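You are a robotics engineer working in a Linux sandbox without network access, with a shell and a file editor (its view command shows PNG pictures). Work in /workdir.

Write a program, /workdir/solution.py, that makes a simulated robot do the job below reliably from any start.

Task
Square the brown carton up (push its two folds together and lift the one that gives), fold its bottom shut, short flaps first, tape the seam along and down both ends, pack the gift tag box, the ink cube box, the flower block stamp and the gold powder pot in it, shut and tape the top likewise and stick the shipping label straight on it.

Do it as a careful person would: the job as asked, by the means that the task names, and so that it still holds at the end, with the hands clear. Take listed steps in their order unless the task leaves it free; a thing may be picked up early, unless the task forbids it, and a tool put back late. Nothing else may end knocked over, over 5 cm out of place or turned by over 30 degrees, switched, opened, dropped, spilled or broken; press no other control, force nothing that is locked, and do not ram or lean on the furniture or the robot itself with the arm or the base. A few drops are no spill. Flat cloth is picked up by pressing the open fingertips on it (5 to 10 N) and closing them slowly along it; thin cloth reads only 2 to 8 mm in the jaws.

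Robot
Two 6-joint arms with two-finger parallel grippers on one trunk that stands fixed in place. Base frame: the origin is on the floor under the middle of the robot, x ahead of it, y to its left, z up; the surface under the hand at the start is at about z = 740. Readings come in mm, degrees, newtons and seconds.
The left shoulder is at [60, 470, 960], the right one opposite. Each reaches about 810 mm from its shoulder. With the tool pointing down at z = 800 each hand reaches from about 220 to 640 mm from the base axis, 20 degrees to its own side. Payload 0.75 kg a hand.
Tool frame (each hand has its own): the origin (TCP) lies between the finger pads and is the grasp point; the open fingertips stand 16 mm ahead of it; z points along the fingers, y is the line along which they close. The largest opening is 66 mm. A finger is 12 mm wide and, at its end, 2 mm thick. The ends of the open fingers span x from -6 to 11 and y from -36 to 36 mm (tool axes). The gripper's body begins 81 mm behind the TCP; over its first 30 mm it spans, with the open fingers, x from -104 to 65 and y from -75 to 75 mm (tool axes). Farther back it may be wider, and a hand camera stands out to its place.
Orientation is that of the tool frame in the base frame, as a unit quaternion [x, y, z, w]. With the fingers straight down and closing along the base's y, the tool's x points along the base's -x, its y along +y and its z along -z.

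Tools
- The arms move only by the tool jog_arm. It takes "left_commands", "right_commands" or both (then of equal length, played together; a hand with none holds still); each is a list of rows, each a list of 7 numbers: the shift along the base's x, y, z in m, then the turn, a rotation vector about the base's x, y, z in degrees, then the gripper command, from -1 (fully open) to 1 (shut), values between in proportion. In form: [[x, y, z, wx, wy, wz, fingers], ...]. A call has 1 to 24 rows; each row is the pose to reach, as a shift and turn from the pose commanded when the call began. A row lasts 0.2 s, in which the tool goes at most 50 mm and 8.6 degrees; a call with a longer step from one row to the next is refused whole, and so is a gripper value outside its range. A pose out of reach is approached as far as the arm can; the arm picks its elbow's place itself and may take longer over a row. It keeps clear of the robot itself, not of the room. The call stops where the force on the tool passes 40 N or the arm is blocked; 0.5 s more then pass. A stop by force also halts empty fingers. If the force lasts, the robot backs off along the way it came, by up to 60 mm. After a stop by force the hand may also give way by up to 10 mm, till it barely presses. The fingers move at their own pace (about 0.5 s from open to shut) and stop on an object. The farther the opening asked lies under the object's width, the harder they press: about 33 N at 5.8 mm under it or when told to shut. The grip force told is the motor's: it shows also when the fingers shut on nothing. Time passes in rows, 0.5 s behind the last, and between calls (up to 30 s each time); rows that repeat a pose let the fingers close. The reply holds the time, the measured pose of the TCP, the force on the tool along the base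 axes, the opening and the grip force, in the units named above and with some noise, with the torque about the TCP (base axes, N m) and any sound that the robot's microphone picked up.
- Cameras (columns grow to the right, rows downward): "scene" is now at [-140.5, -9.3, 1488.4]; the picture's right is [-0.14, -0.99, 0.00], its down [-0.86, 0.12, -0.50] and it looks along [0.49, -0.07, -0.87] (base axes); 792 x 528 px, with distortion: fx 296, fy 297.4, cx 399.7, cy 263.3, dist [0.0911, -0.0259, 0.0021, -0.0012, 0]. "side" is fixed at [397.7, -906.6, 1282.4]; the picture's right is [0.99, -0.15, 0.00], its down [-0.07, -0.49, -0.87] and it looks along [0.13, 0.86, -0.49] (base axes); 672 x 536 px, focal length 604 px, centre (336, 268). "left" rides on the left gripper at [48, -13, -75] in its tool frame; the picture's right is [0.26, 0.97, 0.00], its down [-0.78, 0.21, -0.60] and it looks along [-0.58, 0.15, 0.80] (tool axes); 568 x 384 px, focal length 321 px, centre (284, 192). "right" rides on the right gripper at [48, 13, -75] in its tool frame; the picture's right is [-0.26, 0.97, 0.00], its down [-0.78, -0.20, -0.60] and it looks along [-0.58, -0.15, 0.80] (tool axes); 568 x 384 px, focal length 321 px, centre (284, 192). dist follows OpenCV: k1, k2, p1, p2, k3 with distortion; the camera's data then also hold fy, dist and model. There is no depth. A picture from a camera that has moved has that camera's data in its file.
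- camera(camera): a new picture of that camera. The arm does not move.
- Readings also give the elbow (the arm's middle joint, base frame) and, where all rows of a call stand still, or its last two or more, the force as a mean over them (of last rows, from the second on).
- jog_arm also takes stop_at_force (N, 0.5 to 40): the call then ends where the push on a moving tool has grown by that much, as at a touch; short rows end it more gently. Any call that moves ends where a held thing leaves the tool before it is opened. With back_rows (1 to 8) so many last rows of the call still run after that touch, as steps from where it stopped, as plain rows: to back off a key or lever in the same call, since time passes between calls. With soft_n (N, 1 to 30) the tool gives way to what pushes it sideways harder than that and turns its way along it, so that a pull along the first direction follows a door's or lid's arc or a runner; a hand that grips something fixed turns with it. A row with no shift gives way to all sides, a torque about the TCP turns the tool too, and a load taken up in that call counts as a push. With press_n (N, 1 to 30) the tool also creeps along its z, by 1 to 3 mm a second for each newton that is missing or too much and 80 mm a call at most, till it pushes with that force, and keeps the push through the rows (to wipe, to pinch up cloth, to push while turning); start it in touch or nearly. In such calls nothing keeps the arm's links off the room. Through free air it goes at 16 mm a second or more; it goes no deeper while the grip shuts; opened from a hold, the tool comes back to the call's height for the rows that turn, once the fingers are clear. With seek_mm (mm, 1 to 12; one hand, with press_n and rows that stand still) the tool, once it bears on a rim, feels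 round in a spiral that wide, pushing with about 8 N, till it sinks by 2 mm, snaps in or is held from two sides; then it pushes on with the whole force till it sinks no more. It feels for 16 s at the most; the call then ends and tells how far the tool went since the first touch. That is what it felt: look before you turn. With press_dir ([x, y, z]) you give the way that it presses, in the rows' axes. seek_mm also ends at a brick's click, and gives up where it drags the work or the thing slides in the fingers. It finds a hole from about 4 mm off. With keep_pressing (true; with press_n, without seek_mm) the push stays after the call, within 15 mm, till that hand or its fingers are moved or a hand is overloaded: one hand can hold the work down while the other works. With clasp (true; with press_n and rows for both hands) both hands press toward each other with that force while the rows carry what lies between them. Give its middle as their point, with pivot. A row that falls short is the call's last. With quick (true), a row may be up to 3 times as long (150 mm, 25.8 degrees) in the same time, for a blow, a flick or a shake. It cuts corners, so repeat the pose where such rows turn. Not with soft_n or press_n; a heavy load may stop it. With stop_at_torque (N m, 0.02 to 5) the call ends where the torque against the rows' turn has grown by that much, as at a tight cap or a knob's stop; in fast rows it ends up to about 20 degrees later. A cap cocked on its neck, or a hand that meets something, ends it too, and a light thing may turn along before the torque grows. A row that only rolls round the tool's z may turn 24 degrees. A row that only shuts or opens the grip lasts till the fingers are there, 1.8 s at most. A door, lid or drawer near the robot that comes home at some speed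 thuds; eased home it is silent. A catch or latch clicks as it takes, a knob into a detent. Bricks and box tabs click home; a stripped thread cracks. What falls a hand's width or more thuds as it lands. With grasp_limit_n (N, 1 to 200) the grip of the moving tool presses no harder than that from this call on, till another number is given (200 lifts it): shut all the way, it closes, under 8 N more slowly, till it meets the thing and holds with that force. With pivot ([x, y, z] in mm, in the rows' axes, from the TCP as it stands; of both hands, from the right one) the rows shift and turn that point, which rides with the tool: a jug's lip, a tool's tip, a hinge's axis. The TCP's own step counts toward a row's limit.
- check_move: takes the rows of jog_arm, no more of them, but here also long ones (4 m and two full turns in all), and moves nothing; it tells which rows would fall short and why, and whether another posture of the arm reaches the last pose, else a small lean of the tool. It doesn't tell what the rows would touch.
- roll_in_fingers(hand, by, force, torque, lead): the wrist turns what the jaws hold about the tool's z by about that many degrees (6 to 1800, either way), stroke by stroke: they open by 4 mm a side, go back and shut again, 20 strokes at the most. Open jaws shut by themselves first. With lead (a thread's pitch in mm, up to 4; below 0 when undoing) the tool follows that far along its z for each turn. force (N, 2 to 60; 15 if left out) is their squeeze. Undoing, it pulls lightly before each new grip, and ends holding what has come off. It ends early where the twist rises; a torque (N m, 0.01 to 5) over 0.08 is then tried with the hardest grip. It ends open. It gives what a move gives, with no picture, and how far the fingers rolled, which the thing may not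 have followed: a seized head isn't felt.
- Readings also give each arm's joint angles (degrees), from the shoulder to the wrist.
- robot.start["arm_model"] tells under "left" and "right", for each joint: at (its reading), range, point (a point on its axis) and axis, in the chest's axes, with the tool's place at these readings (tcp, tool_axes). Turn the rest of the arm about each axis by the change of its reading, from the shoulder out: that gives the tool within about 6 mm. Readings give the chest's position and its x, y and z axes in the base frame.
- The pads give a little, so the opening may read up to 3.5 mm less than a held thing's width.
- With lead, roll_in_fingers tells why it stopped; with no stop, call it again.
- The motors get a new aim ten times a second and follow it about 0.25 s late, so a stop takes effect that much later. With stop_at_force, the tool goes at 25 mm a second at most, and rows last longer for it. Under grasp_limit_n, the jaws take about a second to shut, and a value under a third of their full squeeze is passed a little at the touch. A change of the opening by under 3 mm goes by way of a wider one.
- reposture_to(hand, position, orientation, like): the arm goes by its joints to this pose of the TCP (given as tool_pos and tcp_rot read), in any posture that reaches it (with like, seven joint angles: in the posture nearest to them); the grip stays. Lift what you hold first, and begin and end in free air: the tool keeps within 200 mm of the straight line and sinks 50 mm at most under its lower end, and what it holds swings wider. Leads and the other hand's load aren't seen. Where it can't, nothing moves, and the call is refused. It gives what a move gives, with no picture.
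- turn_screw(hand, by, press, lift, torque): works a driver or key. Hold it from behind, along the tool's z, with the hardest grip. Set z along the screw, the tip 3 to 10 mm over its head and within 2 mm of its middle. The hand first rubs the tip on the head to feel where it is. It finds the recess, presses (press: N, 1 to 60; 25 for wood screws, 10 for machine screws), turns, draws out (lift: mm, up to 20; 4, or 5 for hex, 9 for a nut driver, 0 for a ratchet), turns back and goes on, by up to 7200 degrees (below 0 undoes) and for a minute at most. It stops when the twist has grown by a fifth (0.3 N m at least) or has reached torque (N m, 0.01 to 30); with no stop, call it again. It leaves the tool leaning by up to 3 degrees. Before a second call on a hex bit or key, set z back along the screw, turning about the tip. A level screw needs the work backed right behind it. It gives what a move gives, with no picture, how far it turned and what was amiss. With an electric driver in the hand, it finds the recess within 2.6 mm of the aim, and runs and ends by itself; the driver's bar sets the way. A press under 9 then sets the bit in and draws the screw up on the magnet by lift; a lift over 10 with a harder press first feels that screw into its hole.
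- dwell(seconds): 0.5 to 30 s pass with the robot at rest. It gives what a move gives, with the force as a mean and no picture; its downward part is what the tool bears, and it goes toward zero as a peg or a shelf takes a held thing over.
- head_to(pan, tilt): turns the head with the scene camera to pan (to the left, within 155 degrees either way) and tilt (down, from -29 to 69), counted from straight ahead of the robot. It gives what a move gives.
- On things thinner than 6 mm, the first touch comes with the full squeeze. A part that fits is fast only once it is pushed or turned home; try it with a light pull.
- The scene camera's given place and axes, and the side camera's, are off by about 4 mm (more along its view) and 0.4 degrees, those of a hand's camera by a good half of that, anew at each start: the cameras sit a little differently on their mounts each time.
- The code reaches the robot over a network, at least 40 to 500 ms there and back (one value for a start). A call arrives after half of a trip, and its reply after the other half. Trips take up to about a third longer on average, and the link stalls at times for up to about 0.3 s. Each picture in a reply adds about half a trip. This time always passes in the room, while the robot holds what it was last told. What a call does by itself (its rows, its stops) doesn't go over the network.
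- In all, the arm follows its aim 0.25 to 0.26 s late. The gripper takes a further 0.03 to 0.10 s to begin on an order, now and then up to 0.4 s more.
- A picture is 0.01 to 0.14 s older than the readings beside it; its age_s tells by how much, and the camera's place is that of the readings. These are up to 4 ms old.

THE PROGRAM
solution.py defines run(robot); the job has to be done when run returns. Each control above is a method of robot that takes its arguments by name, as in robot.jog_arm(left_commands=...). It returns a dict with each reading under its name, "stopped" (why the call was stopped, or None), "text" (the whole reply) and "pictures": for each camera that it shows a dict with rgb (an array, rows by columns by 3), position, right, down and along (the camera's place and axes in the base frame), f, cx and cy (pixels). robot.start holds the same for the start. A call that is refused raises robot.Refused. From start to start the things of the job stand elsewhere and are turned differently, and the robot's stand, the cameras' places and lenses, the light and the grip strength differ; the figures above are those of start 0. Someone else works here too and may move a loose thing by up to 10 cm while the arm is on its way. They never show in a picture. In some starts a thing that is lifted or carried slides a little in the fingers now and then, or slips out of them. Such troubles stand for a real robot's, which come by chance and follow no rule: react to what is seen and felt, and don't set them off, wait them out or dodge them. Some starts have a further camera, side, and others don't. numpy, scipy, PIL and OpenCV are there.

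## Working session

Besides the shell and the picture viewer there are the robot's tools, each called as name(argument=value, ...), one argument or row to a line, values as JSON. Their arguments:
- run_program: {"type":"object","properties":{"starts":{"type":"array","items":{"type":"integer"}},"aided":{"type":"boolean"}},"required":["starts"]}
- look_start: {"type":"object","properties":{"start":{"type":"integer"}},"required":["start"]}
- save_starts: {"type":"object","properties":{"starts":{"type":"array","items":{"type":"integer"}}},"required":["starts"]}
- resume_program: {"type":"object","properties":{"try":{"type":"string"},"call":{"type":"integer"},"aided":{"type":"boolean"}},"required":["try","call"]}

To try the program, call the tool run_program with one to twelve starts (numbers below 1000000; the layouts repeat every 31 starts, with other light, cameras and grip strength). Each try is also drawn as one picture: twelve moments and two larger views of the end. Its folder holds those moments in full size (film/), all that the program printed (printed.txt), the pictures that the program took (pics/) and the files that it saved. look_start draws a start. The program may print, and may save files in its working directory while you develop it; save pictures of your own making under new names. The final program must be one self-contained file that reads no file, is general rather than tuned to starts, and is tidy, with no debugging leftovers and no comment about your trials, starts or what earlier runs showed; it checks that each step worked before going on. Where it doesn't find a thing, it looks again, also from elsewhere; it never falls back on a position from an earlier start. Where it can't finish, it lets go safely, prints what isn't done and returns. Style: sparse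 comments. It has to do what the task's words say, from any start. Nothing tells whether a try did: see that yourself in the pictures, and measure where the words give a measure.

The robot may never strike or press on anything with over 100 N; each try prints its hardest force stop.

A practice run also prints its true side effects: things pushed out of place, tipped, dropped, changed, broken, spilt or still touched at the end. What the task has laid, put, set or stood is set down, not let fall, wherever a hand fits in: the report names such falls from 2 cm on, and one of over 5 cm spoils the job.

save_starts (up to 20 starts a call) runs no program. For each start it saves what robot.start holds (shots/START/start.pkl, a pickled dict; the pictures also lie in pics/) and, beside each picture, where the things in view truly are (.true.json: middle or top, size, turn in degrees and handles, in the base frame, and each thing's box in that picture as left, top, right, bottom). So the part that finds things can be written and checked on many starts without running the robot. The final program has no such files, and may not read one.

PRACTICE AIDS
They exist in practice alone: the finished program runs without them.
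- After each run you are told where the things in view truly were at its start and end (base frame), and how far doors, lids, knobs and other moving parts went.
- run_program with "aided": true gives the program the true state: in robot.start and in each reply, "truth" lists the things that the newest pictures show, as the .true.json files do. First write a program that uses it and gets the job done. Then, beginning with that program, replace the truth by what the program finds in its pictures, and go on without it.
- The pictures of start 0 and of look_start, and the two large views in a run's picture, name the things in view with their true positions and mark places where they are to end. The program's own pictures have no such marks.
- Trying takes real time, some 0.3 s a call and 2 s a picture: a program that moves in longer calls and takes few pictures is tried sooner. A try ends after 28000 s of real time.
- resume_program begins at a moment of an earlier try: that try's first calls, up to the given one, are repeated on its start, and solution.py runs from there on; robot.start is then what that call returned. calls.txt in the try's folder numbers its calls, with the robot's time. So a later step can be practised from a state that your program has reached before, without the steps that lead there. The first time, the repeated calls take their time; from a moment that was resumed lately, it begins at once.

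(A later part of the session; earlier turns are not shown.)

run_program(
  starts=[0,12,2,38,39,54,87,61,45,80,114,119],
  aided=true,
)

```text
start 0: the program ran to its end; ended at 1147 s after 515 calls; force stops 0; side effects: none; picture: runs/069_start0/film.png
truly, at the start (base frame, mm): brown carton middle [510.0, 61.0, 742.0], turned -95.0 degrees; gift tag box middle [416.0, 313.0, 763.0], turned -30.0 degrees; brown carton inside top [470.0, 65.0, 818.0], turned -95.0 degrees; ink cube box middle [381.0, 253.0, 761.0], turned -30.0 degrees; flower block stamp middle [453.0, 377.0, 761.0], turned -30.0 degrees; gold powder pot middle [489.0, 439.0, 768.0], turned -30.0 degrees; shipping label middle [464.0, -466.0, 815.0], turned -106.0 degrees; order board middle [435.0, 346.0, 744.0], turned -30.0 degrees; brown carton back bottom flap middle [414.0, -81.0, 751.0], turned to 0.0 degrees (shut 90.0, open 0.0); brown carton right bottom flap middle [415.0, -111.0, 744.0], turned to -0.0 degrees (shut 90.0, open 0.0); brown carton front bottom flap middle [426.0, 68.0, 742.0], turned to 0.0 degrees (shut 90.0, open 0.0); brown carton left bottom flap middle [433.0, 98.0, 748.0], turned to 0.0 degrees (shut 90.0, open 0.0); brown carton back wall middle [497.0, -88.0, 751.0], turned to 178.0 degrees (shut 90.0, open 0.0); brown carton right wall middle [495.0, -118.0, 744.0], turned to 2.0 degrees (shut 90.0, open 0.0); brown carton left wall middle [512.0, 91.0, 748.0], turned to 2.0 degrees (shut 90.0, open 0.0); brown carton back top flap middle [581.0, -95.0, 751.0], turned to 0.0 degrees (shut 90.0, open 0.0)
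truly, at the end (base frame, mm): brown carton middle [499.0, 32.0, 787.0], turned -69.0 degrees; shipping label middle [393.0, -8.0, 835.0], turned 22.0 degrees; label feeder middle [489.0, -473.0, 777.0], turned -106.0 degrees; order board middle [433.0, 347.0, 744.0], turned -31.0 degrees; teal tape gun middle [502.0, -310.0, 769.0], turned 2.0 degrees
truly, parts that move: brown carton back bottom flap turns from 90 (shut) to 0 (open) degrees: 0 at the start, -4.7 to 90.3 on the way, 90 at the end; brown carton right bottom flap turns from 90 (shut) to 0 (open) degrees: -0 at the start, -0.2 to 120.9 on the way, 89.7 at the end; brown carton front bottom flap turns from 90 (shut) to 0 (open) degrees: 0 at the start, -0.1 to 90.3 on the way, 90 at the end; brown carton left bottom flap turns from 90 (shut) to 0 (open) degrees: 0 at the start, -0.5 to 122.1 on the way, 89.7 at the end; brown carton back wall turns from 90 (shut) to 0 (open) degrees: 178 at the start, 45 to 178 on the way, 90.6 at the end; brown carton right wall turns from 90 (shut) to 0 (open) degrees: 2 at the start, 2 to 135 on the way, 89.4 at the end; brown carton left wall turns from 90 (shut) to 0 (open) degrees: 2 at the start, 2 to 135 on the way, 89.4 at the end; brown carton back top flap turns from 90 (shut) to 0 (open) degrees: 0 at the start, -101.1 to 90.4 on the way, 90.3 at the end
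solution.py:1069: RuntimeWarning: overflow encountered in multiply
  return self.maps[direction, v, u] * scale.astype(np.float32)[:, None]

start 12: the program ran to its end; ended at 1082 s after 491 calls; force stops 0; side effects: none; picture: runs/069_start12/film.png
truly, at the start (base frame, mm): brown carton middle [353.0, 133.0, 742.0], turned -103.0 degrees; gift tag box middle [504.0, 379.0, 763.0], turned -106.0 degrees; brown carton inside top [314.0, 142.0, 818.0], turned -103.0 degrees; ink cube box middle [437.0, 398.0, 761.0], turned -106.0 degrees; flower block stamp middle [575.0, 358.0, 761.0], turned -106.0 degrees; gold powder pot middle [644.0, 339.0, 768.0], turned -106.0 degrees; shipping label middle [361.0, -404.0, 815.0], turned -87.0 degrees; brown carton back wall middle [318.0, -13.0, 751.0], turned to 178.0 degrees (shut 90.0, open 0.0); brown carton back bottom flap middle [236.0, 7.0, 751.0], turned to 0.0 degrees (shut 90.0, open 0.0); brown carton right wall middle [311.0, -42.0, 744.0], turned to 2.0 degrees (shut 90.0, open 0.0); brown carton right bottom flap middle [233.0, -23.0, 744.0], turned to -0.0 degrees (shut 90.0, open 0.0); brown carton back top flap middle [399.0, -32.0, 751.0], turned to 0.0 degrees (shut 90.0, open 0.0); brown carton right top flap middle [389.0, -61.0, 744.0], turned to -0.0 degrees (shut 90.0, open 0.0); brown carton front bottom flap middle [271.0, 153.0, 742.0], turned to 0.0 degrees (shut 90.0, open 0.0); brown carton left wall middle [360.0, 162.0, 748.0], turned to 2.0 degrees (shut 90.0, open 0.0); brown carton left bottom flap middle [282.0, 181.0, 748.0], turned to 0.0 degrees (shut 90.0, open 0.0)
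truly, at the end (base frame, mm): brown carton middle [470.0, -36.0, 787.0], turned -109.0 degrees; gift tag box middle [434.0, 39.0, 762.0], turned 70.0 degrees; brown carton inside top [398.0, -12.0, 748.0], turned -109.0 degrees; ink cube box middle [363.0, -52.0, 760.0], turned 73.0 degrees; flower block stamp middle [428.0, -48.0, 760.0], turned 162.0 degrees; gold powder pot middle [370.0, 47.0, 768.0], turned 79.0 degrees; shipping label middle [361.0, -404.0, 815.0], turned -87.0 degrees; label feeder middle [387.0, -402.0, 777.0], turned -87.0 degrees; order board middle [541.0, 369.0, 744.0], turned -106.0 degrees; teal napkin middle [622.0, 554.0, 764.0], its own corners [[545.0, 623.0, 744.0], [537.0, 500.0, 769.0], [699.0, 497.0, 753.0], [710.0, 623.0, 773.0]], 31% lying open; purple napkin middle [620.0, -535.0, 766.0], its own corners [[522.0, -467.0, 747.0], [578.0, -554.0, 793.0], [692.0, -592.0, 769.0], [675.0, -467.0, 754.0]], 29% lying open; brown carton right top flap middle [353.0, -142.0, 852.0], turned to -52.5 degrees (shut 90.0, open 0.0); teal tape gun middle [419.0, -221.0, 769.0], turned -1.0 degrees
truly, parts that move: brown carton back wall turns from 90 (shut) to 0 (open) degrees: 178 at the start, 45 to 178 on the way, 90.4 at the end; brown carton back bottom flap turns from 90 (shut) to 0 (open) degrees: 0 at the start, -1.6 to 90.4 on the way, 90 at the end; brown carton right wall turns from 90 (shut) to 0 (open) degrees: 2 at the start, 2 to 135 on the way, 89.6 at the end; brown carton right bottom flap turns from 90 (shut) to 0 (open) degrees: -0 at the start, -0.4 to 119.9 on the way, 89.7 at the end; brown carton back top flap turns from 90 (shut) to 0 (open) degrees: 0 at the start, -102.7 to 2.5 on the way, -52.1 at the end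; brown carton right top flap turns from 90 (shut) to 0 (open) degrees: -0 at the start, -104.7 to 0.1 on the way, -52.5 at the end; brown carton front bottom flap turns from 90 (shut) to 0 (open) degrees: 0 at the start, -0.2 to 90.3 on the way, 90 at the end; brown carton left wall turns from 90 (shut) to 0 (open) degrees: 2 at the start, 2 to 135 on the way, 89.6 at the end

start 2: the program ran to its end; ended at 1299 s after 547 calls; force stops 0; side effects: wc carton back top is still touched; picture: runs/069_start2/film.png
truly, at the start (base frame, mm): brown carton middle [491.0, 62.0, 742.0], turned -102.0 degrees; gift tag box middle [548.0, 412.0, 763.0], turned -167.0 degrees; brown carton inside top [452.0, 70.0, 818.0], turned -102.0 degrees; ink cube box middle [531.0, 480.0, 761.0], turned -167.0 degrees; flower block stamp middle [565.0, 340.0, 761.0], turned -167.0 degrees; gold powder pot middle [582.0, 270.0, 768.0], turned -167.0 degrees; shipping label middle [565.0, -439.0, 815.0], turned -99.0 degrees; brown carton back bottom flap middle [379.0, -68.0, 751.0], turned to 0.0 degrees (shut 90.0, open 0.0); brown carton right bottom flap middle [377.0, -99.0, 744.0], turned to -0.0 degrees (shut 90.0, open 0.0); brown carton back wall middle [461.0, -85.0, 751.0], turned to 178.0 degrees (shut 90.0, open 0.0); brown carton right wall middle [455.0, -115.0, 744.0], turned to 2.0 degrees (shut 90.0, open 0.0); brown carton front bottom flap middle [409.0, 79.0, 742.0], turned to 0.0 degrees (shut 90.0, open 0.0); brown carton left bottom flap middle [419.0, 107.0, 748.0], turned to 0.0 degrees (shut 90.0, open 0.0); brown carton left wall middle [497.0, 91.0, 748.0], turned to 2.0 degrees (shut 90.0, open 0.0); brown carton back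 top flap middle [543.0, -102.0, 751.0], turned to 0.0 degrees (shut 90.0, open 0.0); brown carton right top flap middle [533.0, -131.0, 744.0], turned to -0.0 degrees (shut 90.0, open 0.0)
truly, at the end (base frame, mm): brown carton middle [398.0, -78.0, 805.0], turned -104.0 degrees; gift tag box middle [361.0, -6.0, 769.0], turned 75.0 degrees; brown carton inside top [337.0, -59.0, 748.0], turned -104.0 degrees; ink cube box middle [299.0, -93.0, 750.0], turned 77.0 degrees; flower block stamp middle [359.0, -112.0, 767.0], turned 157.0 degrees; gold powder pot middle [300.0, -2.0, 758.0], turned 19.0 degrees; shipping label middle [565.0, -439.0, 815.0], turned -99.0 degrees; label feeder middle [591.0, -443.0, 777.0], turned -99.0 degrees; order board middle [556.0, 375.0, 744.0], turned -167.0 degrees; teal tape gun middle [554.0, -290.0, 769.0], turned -5.0 degrees
truly, parts that move: brown carton back bottom flap turns from 90 (shut) to 0 (open) degrees: 0 at the start, -2.1 to 90.3 on the way, 89.7 at the end; brown carton right bottom flap turns from 90 (shut) to 0 (open) degrees: -0 at the start, -0.5 to 120.5 on the way, 89.7 at the end; brown carton back wall turns from 90 (shut) to 0 (open) degrees: 178 at the start, 45 to 178 on the way, 88.2 at the end; brown carton right wall turns from 90 (shut) to 0 (open) degrees: 2 at the start, 2 to 135 on the way, 91.8 at the end; brown carton front bottom flap turns from 90 (shut) to 0 (open) degrees: 0 at the start, -2.3 to 90.3 on the way, 89.7 at the end; brown carton left bottom flap turns from 90 (shut) to 0 (open) degrees: 0 at the start, -0.4 to 121.2 on the way, 89.7 at the end; brown carton left wall turns from 90 (shut) to 0 (open) degrees: 2 at the start, 2 to 92.4 on the way, 91.8 at the end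; brown carton back top flap turns from 90 (shut) to 0 (open) degrees: 0 at the start, -102.8 to 2.3 on the way, -41.8 at the end

start 38: the program ran to its end; ended at 1049 s after 445 calls; force stops 0; side effects: none; picture: runs/069_start38/film.png
truly, at the start (base frame, mm): gift tag box middle [589.0, 339.0, 763.0], turned -96.0 degrees; brown carton inside top [459.0, 93.0, 818.0], turned -108.0 degrees; ink cube box middle [520.0, 346.0, 761.0], turned -96.0 degrees; flower block stamp middle [663.0, 332.0, 761.0], turned -96.0 degrees; gold powder pot middle [734.0, 324.0, 768.0], turned -96.0 degrees; shipping label middle [491.0, -455.0, 815.0], turned -89.0 degrees; brown carton back bottom flap middle [369.0, -36.0, 751.0], turned to 0.0 degrees (shut 90.0, open 0.0); brown carton right bottom flap middle [364.0, -65.0, 744.0], turned to -0.0 degrees (shut 90.0, open 0.0); brown carton back wall middle [449.0, -62.0, 751.0], turned to 178.0 degrees (shut 90.0, open 0.0); brown carton right wall middle [439.0, -91.0, 744.0], turned to 2.0 degrees (shut 90.0, open 0.0); brown carton front bottom flap middle [417.0, 107.0, 742.0], turned to 0.0 degrees (shut 90.0, open 0.0); brown carton left bottom flap middle [430.0, 134.0, 748.0], turned to 0.0 degrees (shut 90.0, open 0.0); brown carton back top flap middle [529.0, -89.0, 751.0], turned to 0.0 degrees (shut 90.0, open 0.0); brown carton right top flap middle [515.0, -116.0, 744.0], turned to -0.0 degrees (shut 90.0, open 0.0); brown carton left wall middle [506.0, 109.0, 748.0], turned to 2.0 degrees (shut 90.0, open 0.0); brown carton front top flap middle [576.0, 54.0, 742.0], turned to 0.0 degrees (shut 90.0, open 0.0)
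truly, at the end (base frame, mm): brown carton middle [462.0, -50.0, 787.0], turned -117.0 degrees; gift tag box middle [435.0, 26.0, 762.0], turned -117.0 degrees; brown carton inside top [394.0, -15.0, 748.0], turned -117.0 degrees; ink cube box middle [355.0, -52.0, 760.0], turned -115.0 degrees; gold powder pot middle [373.0, 44.0, 768.0], turned 29.0 degrees; shipping label middle [491.0, -455.0, 815.0], turned -89.0 degrees; label feeder middle [517.0, -455.0, 777.0], turned -89.0 degrees; teal tape gun middle [467.0, -278.0, 769.0], turned 5.0 degrees
truly, parts that move: brown carton back bottom flap turns from 90 (shut) to 0 (open) degrees: 0 at the start, -4.6 to 90.3 on the way, 90 at the end; brown carton right bottom flap turns from 90 (shut) to 0 (open) degrees: -0 at the start, -0.7 to 120.9 on the way, 89.7 at the end; brown carton back wall turns from 90 (shut) to 0 (open) degrees: 178 at the start, 45 to 178 on the way, 90.3 at the end; brown carton right wall turns from 90 (shut) to 0 (open) degrees: 2 at the start, 2 to 135 on the way, 89.7 at the end; brown carton front bottom flap turns from 90 (shut) to 0 (open) degrees: 0 at the start, -1.5 to 90.3 on the way, 90 at the end; brown carton left bottom flap turns from 90 (shut) to 0 (open) degrees: 0 at the start, -0.3 to 123.1 on the way, 89.7 at the end; brown carton back top flap turns from 90 (shut) to 0 (open) degrees: 0 at the start, -103.6 to 1.4 on the way, -53 at the end; brown carton right top flap turns from 90 (shut) to 0 (open) degrees: -0 at the start, -106.6 to 119.6 on the way, 71.1 at the end

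start 39: the program ran to its end; ended at 1235 s after 561 calls; force stops 0; side effects: none; picture: runs/069_start39/film.png
truly, at the start (base frame, mm): brown carton middle [437.0, 188.0, 742.0], turned -83.0 degrees; gift tag box middle [641.0, 462.0, 763.0], turned 100.0 degrees; brown carton inside top [398.0, 183.0, 818.0], turned -83.0 degrees; ink cube box middle [710.0, 473.0, 761.0], turned 100.0 degrees; flower block stamp middle [568.0, 449.0, 761.0], turned 100.0 degrees; gold powder pot middle [497.0, 437.0, 768.0], turned 100.0 degrees; shipping label middle [420.0, -302.0, 815.0], turned -112.0 degrees; brown carton back bottom flap middle [372.0, 29.0, 751.0], turned to 0.0 degrees (shut 90.0, open 0.0); brown carton right bottom flap middle [379.0, 0.0, 744.0], turned to -0.0 degrees (shut 90.0, open 0.0); brown carton back wall middle [455.0, 39.0, 751.0], turned to 178.0 degrees (shut 90.0, open 0.0); brown carton right wall middle [459.0, 9.0, 744.0], turned to 2.0 degrees (shut 90.0, open 0.0); brown carton front bottom flap middle [354.0, 178.0, 742.0], turned to 0.0 degrees (shut 90.0, open 0.0); brown carton left bottom flap middle [354.0, 208.0, 748.0], turned to 0.0 degrees (shut 90.0, open 0.0); teal tape gun middle [433.0, -136.0, 769.0], turned -4.0 degrees; brown carton left wall middle [434.0, 218.0, 748.0], turned to 2.0 degrees (shut 90.0, open 0.0); brown carton back top flap middle [538.0, 49.0, 751.0], turned to 0.0 degrees (shut 90.0, open 0.0)
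truly, at the end (base frame, mm): brown carton middle [509.0, 62.0, 787.0], turned -80.0 degrees; shipping label middle [402.0, 47.0, 835.0], turned 12.0 degrees; label feeder middle [444.0, -312.0, 777.0], turned -112.0 degrees; order board middle [605.0, 455.0, 744.0], turned 100.0 degrees
truly, parts that move: brown carton back bottom flap turns from 90 (shut) to 0 (open) degrees: 0 at the start, -4.4 to 90.3 on the way, 90 at the end; brown carton right bottom flap turns from 90 (shut) to 0 (open) degrees: -0 at the start, -0.4 to 119.5 on the way, 89.7 at the end; brown carton back wall turns from 90 (shut) to 0 (open) degrees: 178 at the start, 45 to 178 on the way, 90.5 at the end; brown carton right wall turns from 90 (shut) to 0 (open) degrees: 2 at the start, 2 to 135 on the way, 89.5 at the end; brown carton front bottom flap turns from 90 (shut) to 0 (open) degrees: 0 at the start, -2.2 to 90.3 on the way, 90 at the end; brown carton left bottom flap turns from 90 (shut) to 0 (open) degrees: 0 at the start, 0 to 119.8 on the way, 89.7 at the end; brown carton left wall turns from 90 (shut) to 0 (open) degrees: 2 at the start, 2 to 135 on the way, 89.5 at the end; brown carton back top flap turns from 90 (shut) to 0 (open) degrees: 0 at the start, -99.1 to 90.3 on the way, 90.2 at the end

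start 54: the program ran to its end; ended at 1017 s after 423 calls; force stops 0; side effects: none; picture: runs/069_start54/film.png
truly, at the start (base frame, mm): brown carton middle [427.0, 197.0, 742.0], turned -90.0 degrees; gift tag box middle [411.0, 442.0, 763.0], turned -101.0 degrees; brown carton inside top [388.0, 197.0, 818.0], turned -90.0 degrees; ink cube box middle [342.0, 454.0, 761.0], turned -101.0 degrees; flower block stamp middle [484.0, 428.0, 761.0], turned -101.0 degrees; gold powder pot middle [555.0, 415.0, 768.0], turned -101.0 degrees; shipping label middle [363.0, -341.0, 815.0], turned -83.0 degrees; brown carton back bottom flap middle [343.0, 47.0, 751.0], turned to 0.0 degrees (shut 90.0, open 0.0); brown carton right bottom flap middle [347.0, 17.0, 744.0], turned to -0.0 degrees (shut 90.0, open 0.0); brown carton back wall middle [427.0, 47.0, 751.0], turned to 178.0 degrees (shut 90.0, open 0.0); brown carton right wall middle [427.0, 17.0, 744.0], turned to 2.0 degrees (shut 90.0, open 0.0); brown carton back top flap middle [511.0, 47.0, 751.0], turned to 0.0 degrees (shut 90.0, open 0.0); teal tape gun middle [416.0, -173.0, 769.0], turned 4.0 degrees; order board middle [449.0, 435.0, 744.0], turned -101.0 degrees; brown carton front bottom flap middle [344.0, 197.0, 742.0], turned to 0.1 degrees (shut 90.0, open 0.0); brown carton left bottom flap middle [348.0, 227.0, 748.0], turned to 0.0 degrees (shut 90.0, open 0.0)
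truly, at the end (base frame, mm): brown carton middle [455.0, 1.0, 787.0], turned -113.0 degrees; gift tag box middle [423.0, 78.0, 762.0], turned 67.0 degrees; brown carton inside top [384.0, 31.0, 748.0], turned -113.0 degrees; ink cube box middle [345.0, -4.0, 760.0], turned 68.0 degrees; gold powder pot middle [363.0, 91.0, 768.0], turned 70.0 degrees; shipping label middle [363.0, -341.0, 815.0], turned -83.0 degrees; order board middle [449.0, 435.0, 744.0], turned -101.0 degrees; label feeder middle [389.0, -338.0, 777.0], turned -83.0 degrees; purple napkin middle [620.0, -485.0, 766.0], its own corners [[522.0, -417.0, 747.0], [578.0, -504.0, 793.0], [692.0, -542.0, 769.0], [675.0, -417.0, 754.0]], 29% lying open; teal napkin middle [622.0, 604.0, 764.0], its own corners [[545.0, 673.0, 744.0], [537.0, 550.0, 769.0], [699.0, 547.0, 753.0], [710.0, 673.0, 773.0]], 31% lying open
truly, parts that move: brown carton back bottom flap turns from 90 (shut) to 0 (open) degrees: 0 at the start, -1.9 to 90.4 on the way, 90 at the end; brown carton right bottom flap turns from 90 (shut) to 0 (open) degrees: -0 at the start, -0.7 to 118.8 on the way, 89.7 at the end; brown carton back wall turns from 90 (shut) to 0 (open) degrees: 178 at the start, 45 to 178 on the way, 90.3 at the end; brown carton right wall turns from 90 (shut) to 0 (open) degrees: 2 at the start, 2 to 135 on the way, 89.7 at the end; brown carton back top flap turns from 90 (shut) to 0 (open) degrees: 0 at the start, -100.5 to 3.7 on the way, -50.9 at the end; brown carton front bottom flap turns from 90 (shut) to 0 (open) degrees: 0.1 at the start, -0.5 to 90.3 on the way, 90 at the end; brown carton left bottom flap turns from 90 (shut) to 0 (open) degrees: 0 at the start, -0.4 to 120 on the way,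 89.7 at the end; brown carton left wall turns from 90 (shut) to 0 (open) degrees: 2 at the start, 2 to 135 on the way, 89.7 at the end

start 87: the program ran to its end; ended at 1150 s after 544 calls; force stops 0; side effects: none; picture: runs/069_start87/film.png
truly, at the start (base frame, mm): brown carton middle [386.0, 119.0, 742.0], turned -25.0 degrees; gift tag box middle [544.0, 420.0, 763.0], turned -82.0 degrees; brown carton inside top [369.0, 83.0, 818.0], turned -25.0 degrees; ink cube box middle [475.0, 410.0, 761.0], turned -82.0 degrees; flower block stamp middle [618.0, 431.0, 761.0], turned -82.0 degrees; gold powder pot middle [689.0, 442.0, 768.0], turned -82.0 degrees; shipping label middle [421.0, -349.0, 815.0], turned -80.0 degrees; brown carton left bottom flap middle [324.0, 60.0, 748.0], turned to 0.0 degrees (shut 90.0, open 0.0); brown carton front bottom flap middle [350.0, 43.0, 742.0], turned to 0.0 degrees (shut 90.0, open 0.0); brown carton left wall middle [359.0, 132.0, 748.0], turned to 2.0 degrees (shut 90.0, open 0.0); brown carton back bottom flap middle [485.0, -21.0, 751.0], turned to 0.0 degrees (shut 90.0, open 0.0); brown carton left top flap middle [393.0, 204.0, 748.0], turned to 0.0 degrees (shut 90.0, open 0.0); teal tape gun middle [432.0, -177.0, 769.0], turned -7.0 degrees; brown carton right bottom flap middle [514.0, -30.0, 744.0], turned to -0.0 degrees (shut 90.0, open 0.0); brown carton back wall middle [521.0, 55.0, 751.0], turned to 178.0 degrees (shut 90.0, open 0.0); brown carton front top flap middle [422.0, 195.0, 742.0], turned to 0.0 degrees (shut 90.0, open 0.0)
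truly, at the end (base frame, mm): brown carton middle [479.0, 37.0, 787.0], turned -67.0 degrees; shipping label middle [379.0, -5.0, 835.0], turned 23.0 degrees; label feeder middle [447.0, -344.0, 777.0], turned -80.0 degrees; order board middle [582.0, 426.0, 744.0], turned -82.0 degrees
truly, parts that move: brown carton left bottom flap turns from 90 (shut) to 0 (open) degrees: 0 at the start, -0.1 to 120.6 on the way, 89.7 at the end; brown carton front bottom flap turns from 90 (shut) to 0 (open) degrees: 0 at the start, -2 to 90.3 on the way, 90 at the end; brown carton left wall turns from 90 (shut) to 0 (open) degrees: 2 at the start, 2 to 92 on the way, 89.6 at the end; brown carton back bottom flap turns from 90 (shut) to 0 (open) degrees: 0 at the start, -1.9 to 90.3 on the way, 90 at the end; brown carton left top flap turns from 90 (shut) to 0 (open) degrees: 0 at the start, -103.4 to 112.1 on the way, 89.9 at the end; brown carton right bottom flap turns from 90 (shut) to 0 (open) degrees: -0 at the start, -0.6 to 121.5 on the way, 89.7 at the end; brown carton back wall turns from 90 (shut) to 0 (open) degrees: 178 at the start, 45 to 178 on the way, 90.4 at the end; brown carton front top flap turns from 90 (shut) to 0 (open) degrees: 0 at the start, -93.5 to 90.3 on the way, 90.2 at the end

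start 61: the program ran to its end; ended at 1265 s after 613 calls; force stops 0; side effects: none; picture: runs/069_start61/film.png
truly, at the start (base frame, mm): brown carton middle [550.0, 157.0, 742.0], turned 178.0 degrees; gift tag box middle [386.0, 540.0, 763.0], turned 175.0 degrees; brown carton inside top [551.0, 197.0, 818.0], turned 178.0 degrees; ink cube box middle [393.0, 609.0, 761.0], turned 175.0 degrees; flower block stamp middle [380.0, 466.0, 761.0], turned 175.0 degrees; gold powder pot middle [373.0, 394.0, 768.0], turned 175.0 degrees; shipping label middle [395.0, -313.0, 815.0], turned -93.0 degrees; label feeder middle [421.0, -314.0, 777.0], turned -93.0 degrees; order board middle [383.0, 502.0, 744.0], turned 175.0 degrees; purple napkin middle [670.0, -435.0, 766.0], its own corners [[572.0, -367.0, 747.0], [628.0, -454.0, 793.0], [742.0, -492.0, 769.0], [725.0, -367.0, 754.0]], 29% lying open; brown carton back bottom flap middle [403.0, 245.0, 751.0], turned to 0.0 degrees (shut 90.0, open 0.0); brown carton right bottom flap middle [372.0, 242.0, 744.0], turned to -0.0 degrees (shut 90.0, open 0.0); brown carton back wall middle [400.0, 162.0, 751.0], turned to 178.0 degrees (shut 90.0, open 0.0); brown carton right wall middle [370.0, 162.0, 744.0], turned to 2.0 degrees (shut 90.0, open 0.0); brown carton front bottom flap middle [552.0, 241.0, 742.0], turned to 0.0 degrees (shut 90.0, open 0.0); teal tape gun middle [446.0, -157.0, 769.0], turned -4.0 degrees
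truly, at the end (base frame, mm): brown carton middle [497.0, 53.0, 787.0], turned -71.0 degrees; shipping label middle [395.0, 20.0, 835.0], turned 18.0 degrees; order board middle [383.0, 502.0, 744.0], turned 175.0 degrees; label feeder middle [421.0, -314.0, 777.0], turned -93.0 degrees
truly, parts that move: brown carton back bottom flap turns from 90 (shut) to 0 (open) degrees: 0 at the start, -3.9 to 90.3 on the way, 90 at the end; brown carton right bottom flap turns from 90 (shut) to 0 (open) degrees: -0 at the start, -1.2 to 119.7 on the way, 89.7 at the end; brown carton back wall turns from 90 (shut) to 0 (open) degrees: 178 at the start, 45 to 178 on the way, 90.7 at the end; brown carton right wall turns from 90 (shut) to 0 (open) degrees: 2 at the start, 2 to 135 on the way, 89.3 at the end; brown carton front bottom flap turns from 90 (shut) to 0 (open) degrees: 0 at the start, -1.6 to 90.3 on the way, 90 at the end; brown carton right top flap turns from 90 (shut) to 0 (open) degrees: -0 at the start, -104.1 to 112.8 on the way, 89.9 at the end; brown carton back top flap turns from 90 (shut) to 0 (open) degrees: 0 at the start, -98.8 to 90.3 on the way, 90.3 at the end; brown carton left bottom flap turns from 90 (shut) to 0 (open) degrees: 0 at the start, -0.6 to 120.5 on the way, 89.7 at the end

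start 45: the program ran to its end; ended at 1255 s after 556 calls; force stops 0; side effects: none; picture: runs/069_start45/film.png
truly, at the start (base frame, mm): brown carton middle [461.0, 254.0, 742.0], turned -74.0 degrees; gift tag box middle [546.0, 481.0, 763.0], turned 90.0 degrees; brown carton inside top [423.0, 243.0, 818.0], turned -74.0 degrees; ink cube box middle [616.0, 481.0, 761.0], turned 90.0 degrees; flower block stamp middle [472.0, 482.0, 761.0], turned 90.0 degrees; gold powder pot middle [400.0, 482.0, 768.0], turned 90.0 degrees; shipping label middle [463.0, -317.0, 815.0], turned -73.0 degrees; brown carton back bottom flap middle [423.0, 87.0, 751.0], turned to 0.0 degrees (shut 90.0, open 0.0); brown carton right bottom flap middle [435.0, 59.0, 744.0], turned to -0.0 degrees (shut 90.0, open 0.0); brown carton front bottom flap middle [381.0, 230.0, 742.0], turned to 0.0 degrees (shut 90.0, open 0.0); brown carton left bottom flap middle [376.0, 260.0, 748.0], turned to 0.0 degrees (shut 90.0, open 0.0); brown carton back wall middle [503.0, 110.0, 751.0], turned to 178.0 degrees (shut 90.0, open 0.0); brown carton right wall middle [512.0, 81.0, 744.0], turned to 2.0 degrees (shut 90.0, open 0.0); brown carton left wall middle [453.0, 283.0, 748.0], turned to 2.0 degrees (shut 90.0, open 0.0); order board middle [508.0, 481.0, 744.0], turned 90.0 degrees; brown carton left top flap middle [529.0, 305.0, 748.0], turned to 0.0 degrees (shut 90.0, open 0.0)
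truly, at the end (base frame, mm): brown carton middle [481.0, 54.0, 787.0], turned -69.0 degrees; shipping label middle [383.0, 19.0, 835.0], turned 20.0 degrees; order board middle [508.0, 481.0, 744.0], turned 90.0 degrees; label feeder middle [487.0, -309.0, 777.0], turned -73.0 degrees
truly, parts that move: brown carton back bottom flap turns from 90 (shut) to 0 (open) degrees: 0 at the start, -4.8 to 90.3 on the way, 90 at the end; brown carton right bottom flap turns from 90 (shut) to 0 (open) degrees: -0 at the start, -0.6 to 118.9 on the way, 89.7 at the end; brown carton front bottom flap turns from 90 (shut) to 0 (open) degrees: 0 at the start, -1.4 to 90.3 on the way, 90 at the end; brown carton left bottom flap turns from 90 (shut) to 0 (open) degrees: 0 at the start, 0 to 118.6 on the way, 89.7 at the end; brown carton back wall turns from 90 (shut) to 0 (open) degrees: 178 at the start, 45 to 178 on the way, 90.3 at the end; brown carton right wall turns from 90 (shut) to 0 (open) degrees: 2 at the start, 2 to 135 on the way, 89.7 at the end; brown carton left wall turns from 90 (shut) to 0 (open) degrees: 2 at the start, 2 to 92.1 on the way, 89.7 at the end; brown carton left top flap turns from 90 (shut) to 0 (open) degrees: 0 at the start, -106.1 to 115.1 on the way, 89.9 at the end

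start 80: the program ran to its end; ended at 1137 s after 490 calls; force stops 0; side effects: none; picture: runs/069_start80/film.png
truly, at the start (base frame, mm): brown carton middle [476.0, 60.0, 742.0], turned -84.0 degrees; gift tag box middle [508.0, 312.0, 763.0], turned 17.0 degrees; brown carton inside top [436.0, 56.0, 818.0], turned -84.0 degrees; ink cube box middle [529.0, 245.0, 761.0], turned 17.0 degrees; flower block stamp middle [486.0, 382.0, 761.0], turned 17.0 degrees; gold powder pot middle [465.0, 451.0, 768.0], turned 17.0 degrees; shipping label middle [455.0, -444.0, 815.0], turned -80.0 degrees; brown carton back bottom flap middle [408.0, -97.0, 751.0], turned to 0.0 degrees (shut 90.0, open 0.0); brown carton right bottom flap middle [415.0, -127.0, 744.0], turned to -0.0 degrees (shut 90.0, open 0.0); brown carton back wall middle [491.0, -89.0, 751.0], turned to 178.0 degrees (shut 90.0, open 0.0); brown carton front bottom flap middle [392.0, 52.0, 742.0], turned to 0.0 degrees (shut 90.0, open 0.0); brown carton left bottom flap middle [393.0, 82.0, 748.0], turned to 0.0 degrees (shut 90.0, open 0.0); brown carton right wall middle [495.0, -119.0, 744.0], turned to 2.0 degrees (shut 90.0, open 0.0); brown carton left wall middle [473.0, 90.0, 748.0], turned to 2.0 degrees (shut 90.0, open 0.0); brown carton back top flap middle [575.0, -80.0, 751.0], turned to 0.0 degrees (shut 90.0, open 0.0); teal tape gun middle [470.0, -274.0, 769.0], turned 7.0 degrees
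truly, at the end (base frame, mm): brown carton middle [423.0, -168.0, 787.0], turned -117.0 degrees; gift tag box middle [401.0, -89.0, 762.0], turned -120.0 degrees; brown carton inside top [354.0, -134.0, 748.0], turned -117.0 degrees; ink cube box middle [314.0, -166.0, 760.0], turned -116.0 degrees; flower block stamp middle [379.0, -175.0, 760.0], turned -26.0 degrees; gold powder pot middle [335.0, -74.0, 768.0], turned 177.0 degrees; shipping label middle [455.0, -444.0, 815.0], turned -80.0 degrees; label feeder middle [481.0, -439.0, 777.0], turned -80.0 degrees; brown carton right top flap middle [323.0, -196.0, 837.0], turned to 77.9 degrees (shut 90.0, open 0.0); brown carton right wall middle [306.0, -230.0, 787.0], turned to 89.5 degrees (shut 90.0, open 0.0); order board middle [498.0, 354.0, 744.0], turned 17.0 degrees; brown carton front top flap middle [448.0, -181.0, 859.0], turned to -47.3 degrees (shut 90.0, open 0.0); teal tape gun middle [473.0, -273.0, 769.0], turned 7.0 degrees; brown carton right bottom flap middle [323.0, -196.0, 745.0], turned to 89.7 degrees (shut 90.0, open 0.0)
truly, parts that move: brown carton back bottom flap turns from 90 (shut) to 0 (open) degrees: 0 at the start, -2.4 to 90.3 on the way, 90.1 at the end; brown carton right bottom flap turns from 90 (shut) to 0 (open) degrees: -0 at the start, -0.1 to 120.7 on the way, 89.7 at the end; brown carton back wall turns from 90 (shut) to 0 (open) degrees: 178 at the start, 45 to 178 on the way, 90.5 at the end; brown carton front bottom flap turns from 90 (shut) to 0 (open) degrees: 0 at the start, -1.8 to 90.3 on the way, 90 at the end; brown carton left bottom flap turns from 90 (shut) to 0 (open) degrees: 0 at the start, -0.5 to 124.7 on the way, 89.7 at the end; brown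 carton right wall turns from 90 (shut) to 0 (open) degrees: 2 at the start, 2 to 135 on the way, 89.5 at the end; brown carton left wall turns from 90 (shut) to 0 (open) degrees: 2 at the start, 2 to 135 on the way, 89.5 at the end; brown carton back top flap turns from 90 (shut) to 0 (open) degrees: 0 at the start, -102.8 to 1.5 on the way, -51.9 at the end
solution.py:1069: RuntimeWarning: overflow encountered in multiply
  return self.maps[direction, v, u] * scale.astype(np.float32)[:, None]

start 114: the program ran to its end; ended at 1187 s after 578 calls; force stops 0; side effects: none; picture: runs/069_start114/film.png
truly, at the start (base frame, mm): brown carton middle [400.0, 215.0, 742.0], turned -108.0 degrees; gift tag box middle [506.0, 442.0, 763.0], turned 98.0 degrees; brown carton inside top [362.0, 228.0, 818.0], turned -108.0 degrees; ink cube box middle [575.0, 451.0, 761.0], turned 98.0 degrees; flower block stamp middle [433.0, 431.0, 761.0], turned 98.0 degrees; gold powder pot middle [361.0, 422.0, 768.0], turned 98.0 degrees; shipping label middle [462.0, -297.0, 815.0], turned -75.0 degrees; brown carton back bottom flap middle [273.0, 100.0, 751.0], turned to 0.0 degrees (shut 90.0, open 0.0); brown carton right bottom flap middle [267.0, 70.0, 744.0], turned to -0.0 degrees (shut 90.0, open 0.0); brown carton back wall middle [352.0, 73.0, 751.0], turned to 178.0 degrees (shut 90.0, open 0.0); brown carton right wall middle [343.0, 44.0, 744.0], turned to 2.0 degrees (shut 90.0, open 0.0); brown carton right top flap middle [418.0, 19.0, 744.0], turned to -0.0 degrees (shut 90.0, open 0.0); brown carton back top flap middle [432.0, 47.0, 751.0], turned to 0.0 degrees (shut 90.0, open 0.0); brown carton front bottom flap middle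 [320.0, 242.0, 742.0], turned to 0.0 degrees (shut 90.0, open 0.0); brown carton left bottom flap middle [333.0, 269.0, 748.0], turned to 0.0 degrees (shut 90.0, open 0.0); brown carton left wall middle [409.0, 244.0, 748.0], turned to 2.0 degrees (shut 90.0, open 0.0)
truly, at the end (base frame, mm): brown carton middle [484.0, 87.0, 787.0], turned -64.0 degrees; shipping label middle [391.0, 36.0, 835.0], turned 26.0 degrees; order board middle [468.0, 436.0, 744.0], turned 98.0 degrees; label feeder middle [487.0, -291.0, 777.0], turned -75.0 degrees
truly, parts that move: brown carton back bottom flap turns from 90 (shut) to 0 (open) degrees: 0 at the start, -4.7 to 90.3 on the way, 90 at the end; brown carton right bottom flap turns from 90 (shut) to 0 (open) degrees: -0 at the start, -0.7 to 119.8 on the way, 89.7 at the end; brown carton back wall turns from 90 (shut) to 0 (open) degrees: 178 at the start, 45 to 178 on the way, 90.9 at the end; brown carton right wall turns from 90 (shut) to 0 (open) degrees: 2 at the start, 2 to 135 on the way, 89.1 at the end; brown carton right top flap turns from 90 (shut) to 0 (open) degrees: -0 at the start, -105 to 119.2 on the way, 89.9 at the end; brown carton back top flap turns from 90 (shut) to 0 (open) degrees: 0 at the start, -100.4 to 90.3 on the way, 90.2 at the end; brown carton front bottom flap turns from 90 (shut) to 0 (open) degrees: 0 at the start, -1.6 to 90.3 on the way, 90 at the end; brown carton left bottom flap turns from 90 (shut) to 0 (open) degrees: 0 at the start, 0 to 115.5 on the way, 89.7 at the end

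start 119: the program ran to its end; ended at 865 s after 387 calls; force stops 1, the hardest at 40 N; side effects: wc inks is still touched; picture: runs/069_start119/film.png
truly, at the start (base frame, mm): gift tag box middle [361.0, 436.0, 763.0], turned -160.0 degrees; brown carton inside top [301.0, 10.0, 818.0], turned -16.0 degrees; ink cube box middle [337.0, 502.0, 761.0], turned -160.0 degrees; flower block stamp middle [387.0, 367.0, 761.0], turned -160.0 degrees; gold powder pot middle [412.0, 300.0, 768.0], turned -160.0 degrees; shipping label middle [405.0, -452.0, 815.0], turned -111.0 degrees; order board middle [374.0, 401.0, 744.0], turned -160.0 degrees; brown carton left bottom flap middle [261.0, -20.0, 748.0], turned to 0.0 degrees (shut 90.0, open 0.0); brown carton front bottom flap middle [289.0, -32.0, 742.0], turned to 0.0 degrees (shut 90.0, open 0.0); brown carton left wall middle [283.0, 57.0, 748.0], turned to 2.0 degrees (shut 90.0, open 0.0); brown carton back bottom flap middle [433.0, -73.0, 751.0], turned to 0.0 degrees (shut 90.0, open 0.0); brown carton left top flap middle [305.0, 134.0, 748.0], turned to 0.0 degrees (shut 90.0, open 0.0); brown carton front top flap middle [335.0, 129.0, 742.0], turned to 0.0 degrees (shut 90.0, open 0.0); brown carton back wall middle [456.0, 7.0, 751.0], turned to 178.0 degrees (shut 90.0, open 0.0); brown carton right bottom flap middle [463.0, -78.0, 744.0], turned to -0.0 degrees (shut 90.0, open 0.0); brown carton back top flap middle [479.0, 88.0, 751.0], turned to 0.0 degrees (shut 90.0, open 0.0)
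truly, at the end (base frame, mm): brown carton middle [432.0, -41.0, 787.0], turned -108.0 degrees; gift tag box middle [398.0, 32.0, 762.0], turned 68.0 degrees; brown carton inside top [359.0, -18.0, 748.0], turned -108.0 degrees; ink cube box middle [404.0, 434.0, 1045.0], turned 147.0 degrees; flower block stamp middle [387.0, 367.0, 761.0], turned -160.0 degrees; gold powder pot middle [412.0, 300.0, 768.0], turned -160.0 degrees; shipping label middle [405.0, -452.0, 815.0], turned -111.0 degrees; label feeder middle [429.0, -461.0, 777.0], turned -111.0 degrees; order board middle [374.0, 401.0, 744.0], turned -160.0 degrees; teal napkin middle [622.0, 504.0, 764.0], its own corners [[545.0, 573.0, 744.0], [537.0, 451.0, 769.0], [698.0, 448.0, 753.0], [710.0, 573.0, 773.0]], 31% lying open; brown carton left top flap middle [400.0, 113.0, 852.0], turned to -53.3 degrees (shut 90.0, open 0.0); teal tape gun middle [423.0, -271.0, 769.0], turned -9.0 degrees; purple napkin middle [621.0, -585.0, 766.0], its own corners [[522.0, -517.0, 747.0], [579.0, -604.0, 793.0], [692.0, -641.0, 769.0], [675.0, -517.0, 754.0]], 29% lying open; brown carton right top flap middle [318.0, -149.0, 852.0], turned to -53.6 degrees (shut 90.0, open 0.0); brown carton left wall middle [391.0, 84.0, 787.0], turned to 89.6 degrees (shut 90.0, open 0.0)
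truly, parts that move: brown carton left bottom flap turns from 90 (shut) to 0 (open) degrees: 0 at the start, 0 to 119.7 on the way, 89.7 at the end; brown carton front bottom flap turns from 90 (shut) to 0 (open) degrees: 0 at the start, -0.1 to 90.3 on the way, 90 at the end; brown carton left wall turns from 90 (shut) to 0 (open) degrees: 2 at the start, 2 to 135 on the way, 89.6 at the end; brown carton back bottom flap turns from 90 (shut) to 0 (open) degrees: 0 at the start, -2.3 to 90.3 on the way, 90 at the end; brown carton left top flap turns from 90 (shut) to 0 (open) degrees: 0 at the start, -104.7 to 0.5 on the way, -53.3 at the end; brown carton front top flap turns from 90 (shut) to 0 (open) degrees: 0 at the start, -92.6 to 2.3 on the way, -46.4 at the end; brown carton back wall turns from 90 (shut) to 0 (open) degrees: 178 at the start, 45 to 178 on the way, 90.4 at the end; brown carton right bottom flap turns from 90 (shut) to 0 (open) degrees: -0 at the start, -0.5 to 121.4 on the way, 89.7 at the end
```

```bash
cd /workdir; for D in runs/069_*; do echo "== ${D##*/} $(grep DONE $D/log.txt | tail -1)"; grep -E 'FAILED|GAVE|CRASH|REFUSED|text: [^h]' $D/log.txt | sed -E "s/'(f|logged):[0-9]+', //; s/'require:[0-9]+'//" | cut -c1-210 | head -9; done
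```

```text
== 069_start0 [515 1147s] DONE 13 stick the label on real 2128
== 069_start114 [578 1187s] DONE 13 stick the label on real 2151
[356 741s] FAILED fold the top the right arm does not reach [ 354. -150.  861.] ['fold_flaps:1837', 'fold_short_flaps:1774', 'travel:913', ] le[1.5 0.1 0.4] F[-6  1  4] re[-3.3 -0.   2.2] F[-1  1  0]
[367 763s] FAILED fold the top the right arm does not reach [ 355. -149.  861.] ['fold_flaps:1837', 'fold_short_flaps:1774', 'travel:913', ] le[-1.7 -0.2 -8.9] F[0 0 3] re[ 0.2 -1.3  1.2] F[ 5 -1  3]
[378 784s] FAILED fold the top the right arm does not reach [ 353. -150.  861.] ['fold_flaps:1837', 'fold_short_flaps:1774', 'travel:913', ] le[-4.9 -1.7 -8.5] F[0 2 4] re[-3.7  3.7  0.3] F[ 4 -1  2]
[488 996s]   text: left hand out of reach, approached as far as the arm can: row 17 (row 17: the arm can't take that pose from this posture; short by 12.0 mm and 4.0 degrees)
[489 996s]   text: left hand out of reach, approached as far as the arm can: row 1 (row 1: the arm can't take that pose from this posture; short by 14.0 mm and 3.0 degrees)
[501 1032s]   text: right hand out of reach, approached as far as the arm can: row 21 (row 21: the arm can't take that pose from this posture; short by 16.0 mm and 5.0 degrees)
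== 069_start119 [294 707s] DONE 7 spread the flaps real 1278
[333 785s] FAILED pack the goods the ink cube box did not reach the carton's floor ['pack_goods:2251', 'stow:2221', ] le[ 1.1 -4.2 12.5] F[-9 14 19] re[-2.7  0.7  1.3] F[2 0 0]
[348 806s] FAILED pack the goods the ink cube box did not reach the carton's floor ['pack_goods:2242', 'stow:2221', ] le[ 1.8 -5.1 12.9] F[-9 14 33] re[-1.9 -0.5 -0.1] F[ 4 -1  2]
[360 822s]   text: stops so far: 1, the hardest at 40 N
[360 822s]   text: stopped in row 12 (left hand): the force on the tool passed its limit at 40 N (the readings are from after the stop); the commanded pose is now the measured one
[360 822s] FAILED pack the goods a move was stopped: stopped in row 12 (left hand): the force on the tool passed its limit at 40 N (the readings are from after the stop); the commanded pose is now the measured 
[363 826s]   text: stops so far: 1, the hardest at 40 N
[364 828s]   text: stops so far: 1, the hardest at 40 N
[365 830s]   text: stops so far: 1, the hardest at 40 N
[366 832s]   text: stops so far: 1, the hardest at 40 N
== 069_start12 [447 992s] DONE 8 pack the goods real 1740
[368 864s] FAILED pack the goods the flower block stamp did not stay where it was ['pack_goods:2250', 'take_good:2183', 'close_in:1482'] le[ 0.9 -0.7  0.6] F[8 0 2] re[-3.4  0.   3. ] F[0 0 1]
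[405 924s] FAILED pack the goods the flower block stamp did not reach the carton's floor ['pack_goods:2251', 'stow:2221', ] le[-1.9 -7.1 14. ] F[-10  10  16] re[-1.8 -0.2  1.3] F[ 2 -1  0]
[448 998s] FAILED fold the top the right arm does not reach [ 336. -217.  861.] ['fold_flaps:1837', 'fold_short_flaps:1774', 'travel:913', ] le[  3.7  15.8 -35.7] F[-9  2  4] re[-1.4 -0.2  0.4] F[ 0 -1  0]
[459 1021s] FAILED fold the top the right arm does not reach [ 333. -211.  861.] ['fold_flaps:1837', 'fold_short_flaps:1774', 'travel:913', ] le[-2.8 -2.5 -4.9] F[-9  4  3] re[-2.5  0.7 -0.2] F[ 4 -1  1]
[470 1044s] FAILED fold the top the right arm does not reach [ 334. -211.  861.] ['fold_flaps:1837', 'fold_short_flaps:1774', 'travel:913', ] le[ 0.8 -0.5 -7.7] F[-9  4  3] re[-1.5  0.9  0.3] F[ 5 -2  2]
[481 1066s] FAILED fold the top the right arm does not reach [ 334. -211.  861.] ['fold_flaps:1837', 'fold_short_flaps:1774', 'travel:913', ] le[ 2.4 -0.5 -6.7] F[-9  2  4] re[-3.4  1.2  2.4] F[3 0 0]
[483 1066s] GAVE UP fold the top
== 069_start2 [473 1121s] DONE 9 fold the top real 2009
[167 403s]   text: stopped in row 8 (right hand): the held thing left the tool; the commanded pose is now the measured one
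[167 403s] FAILED tape the bottom a move was stopped: stopped in row 8 (right hand): the held thing left the tool; the commanded pose is now the measured one ['tape_seam:2007', 'go:391', 'move:357', 'play:388']
[203 495s]   text: left hand out of reach, approached as far as the arm can: row 2 (row 2: the arm can't take that pose from this posture; short by 13.0 mm and 4.0 degrees)
[236 573s] FAILED tape the bottom the tape does not cover the seam ['tape_seam:2012', ] le[ 1.  -1.6  8. ] F[13 -9  0] re[ -2.7  -1.6 -15.9] F[0 0 0]
[291 719s]   text: left hand out of reach, approached as far as the arm can: row 5 (row 5: joint 6 at its end (1 is at the shoulder); short by 6.0 mm and 3.0 degrees)
[294 728s]   text: right hand out of reach, approached as far as the arm can: row 13 (row 13: joint 4 at its end (1 is at the shoulder); short by 7.0 mm and 3.0 degrees)
[295 729s]   text: right hand out of reach, approached as far as the arm can: row 1 (row 1: the arm can't take that pose from this posture; short by 11.0 mm and 4.0 degrees)
[449 1076s]   text: left hand out of reach, approached as far as the arm can: row 8 (row 8: the arm would meet the robot's body; short by 4.0 mm and 0.0 degrees)
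[451 1080s]   text: left hand out of reach, approached as far as the arm can: row 1 (row 1: the arm would meet the robot's body; short by 9.0 mm and 1.0 degrees)
== 069_start38 [369 870s] DONE 8 pack the goods real 1526
[402 953s] FAILED fold the top a short flap is in the back flap's way ['fold_flaps:1838', 'fold_long_flaps:1804', ] le[-1.6 -2.  11.2] F[ 3 -3  1] re[ 1.  -2.6 -0.7] F[4 1 5]
[413 983s] FAILED fold the top the right arm does not reach [ 341. -119.  905.] ['fold_flaps:1837', 'fold_short_flaps:1774', 'travel:913', ] le[ 0.2 -0.8  1.5] F[-10   4   2] re[ -4.1  -1.2 -11.5] F[ 2  0 -2]
[424 1007s] FAILED fold the top the right arm does not reach [ 341. -119.  905.] ['fold_flaps:1837', 'fold_short_flaps:1774', 'travel:913', ] le[ 0.6 -2.  -8.6] F[-11   4   2] re[-3.5  1.   3.3] F[ 5 -1  2]
[435 1031s] FAILED fold the top the right arm does not reach [ 341. -119.  905.] ['fold_flaps:1837', 'fold_short_flaps:1774', 'travel:913', ] le[ 2.7 -2.2 -8.6] F[-10   4   2] re[-2.3  0.4  0.9] F[ 6 -1  2]
[437 1031s] GAVE UP fold the top
== 069_start39 [561 1234s] DONE 13 stick the label on real 2212
[298 685s] FAILED pack the goods the flower block stamp was not gripped ['pack_goods:2250', 'take_good:2188', ] le[-0.8 -0.4 -0.7] F[-2  0  3] re[-4.9  0.3  1.4] F[1 0 0]
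[414 911s]   text: left hand out of reach, approached as far as the arm can: row 20 (row 20: joint 4 at its end (1 is at the shoulder); short by 7.0 mm and 3.0 degrees)
[415 912s]   text: left hand out of reach, approached as far as the arm can: row 1 (row 1: joint 4 at its end (1 is at the shoulder); short by 14.0 mm and 4.0 degrees)
== 069_start45 [556 1255s] DONE 13 stick the label on real 2234
[239 560s] FAILED turn the carton over there is no room to clasp the carton ['turn_over:2109', 'carry:2076', 'choose:2575', 'choose:957', ] le[ 0.2 -0.7  9.6] F[ 4 -5 -1] re[ 2.7  0.4 10.4] F[ 8  5 -5]
[252 598s]   text: left hand out of reach, approached as far as the arm can: row 2 (row 2: the arm can't take that pose from this posture; short by 22.0 mm and 6.0 degrees)
[255 608s]   text: right hand out of reach, approached as far as the arm can: row 3 (row 3: the arm can't take that pose from this posture; short by 11.0 mm and 3.0 degrees)
== 069_start54 [349 847s] DONE 8 pack the goods real 1476
[379 919s] FAILED fold the top a short flap is in the back flap's way ['fold_flaps:1838', 'fold_long_flaps:1804', ] le[-2.4  0.3 -3.7] F[-2  1  3] re[ 1.  -1.3  0. ] F[4 1 6]
[387 939s]   text: right hand out of reach, approached as far as the arm can: row 9 (row 9: the arm can't take that pose from this posture; short by 7.0 mm and 3.0 degrees)
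[391 950s] FAILED fold the top the right arm does not reach [339. -76. 905.] ['fold_flaps:1837', 'fold_short_flaps:1774', 'travel:913', ] le[ -2.    3.1 -13.5] F[-6  3  2] re[0.4 0.2 3.8] F[ 2  0 -2]
[402 974s] FAILED fold the top the right arm does not reach [339. -76. 905.] ['fold_flaps:1837', 'fold_short_flaps:1774', 'travel:913', ] le[ 0.3 -0.6 -6.3] F[-8  4  2] re[-2.3  0.1  1.8] F[ 4 -1  2]
[413 999s] FAILED fold the top the right arm does not reach [339. -76. 905.] ['fold_flaps:1837', 'fold_short_flaps:1774', 'travel:913', ] le[ 1.1 -2.4 -6.7] F[-8  4  2] re[-2.7  1.5  2. ] F[ 5 -1  2]
[415 999s] GAVE UP fold the top
== 069_start61 [613 1264s] DONE 13 stick the label on real 2351
[382 825s] FAILED pack the goods the flower block stamp did not reach the carton's floor ['pack_goods:2251', 'stow:2221', ] le[ 0.9 -5.9 13.4] F[-6  9 16] re[-6.8 -1.9  1.5] F[0 0 0]
[458 959s]   text: left hand out of reach, approached as far as the arm can: row 21 (row 21: joint 4 at its end (1 is at the shoulder); short by 21.0 mm and 7.0 degrees)
[459 960s]   text: left hand out of reach, approached as far as the arm can: row 1 (row 1: joint 4 at its end (1 is at the shoulder); short by 12.0 mm and 4.0 degrees)
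== 069_start80 [406 905s] DONE 8 pack the goods real 1584
[358 830s] FAILED pack the goods the flower block stamp did not reach the carton's floor ['pack_goods:2251', 'stow:2221', ] le[ 0.  -6.  13.8] F[-6  8 15] re[-3.3  2.2  2.3] F[0 0 1]
[378 862s]   text: left hand out of reach, approached as far as the arm can: row 19 (row 19: the arm can't take that pose from this posture; short by 7.0 mm and 2.0 degrees)
[417 943s] FAILED fold the top the left arm does not reach [371. -21. 935.] ['fold_flaps:1837', 'fold_short_flaps:1783', 'travel:913', ] le[-1.   0.4 -0.2] F[ 7 -5 -4] re[-0.8 -0.1  0.2] F[1 3 5]
[438 1000s] FAILED fold the top the left arm does not reach [370. -23. 935.] ['fold_flaps:1837', 'fold_short_flaps:1783', 'travel:913', ] le[-0.2  1.7  6.8] F[ 7 -6 -6] re[-1.  -1.9 -3.8] F[3 4 8]
[459 1058s] FAILED fold the top the left arm does not reach [367. -42. 935.] ['fold_flaps:1837', 'fold_short_flaps:1783', 'travel:913', ] le[-2.9  1.7  5.8] F[ 7 -6 -5] re[-0.5 -1.7 -4.3] F[ 5  6 11]
[479 1115s] FAILED fold the top the left arm does not reach [362. -72. 935.] ['fold_flaps:1837', 'fold_short_flaps:1783', 'travel:913', ] le[ 0.3  2.  10. ] F[ 7 -7 -5] re[ 0.3 -0.5 -4.9] F[ 5  7 16]
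[481 1115s] GAVE UP fold the top
== 069_start87 [544 1150s] DONE 13 stick the label on real 2144
```

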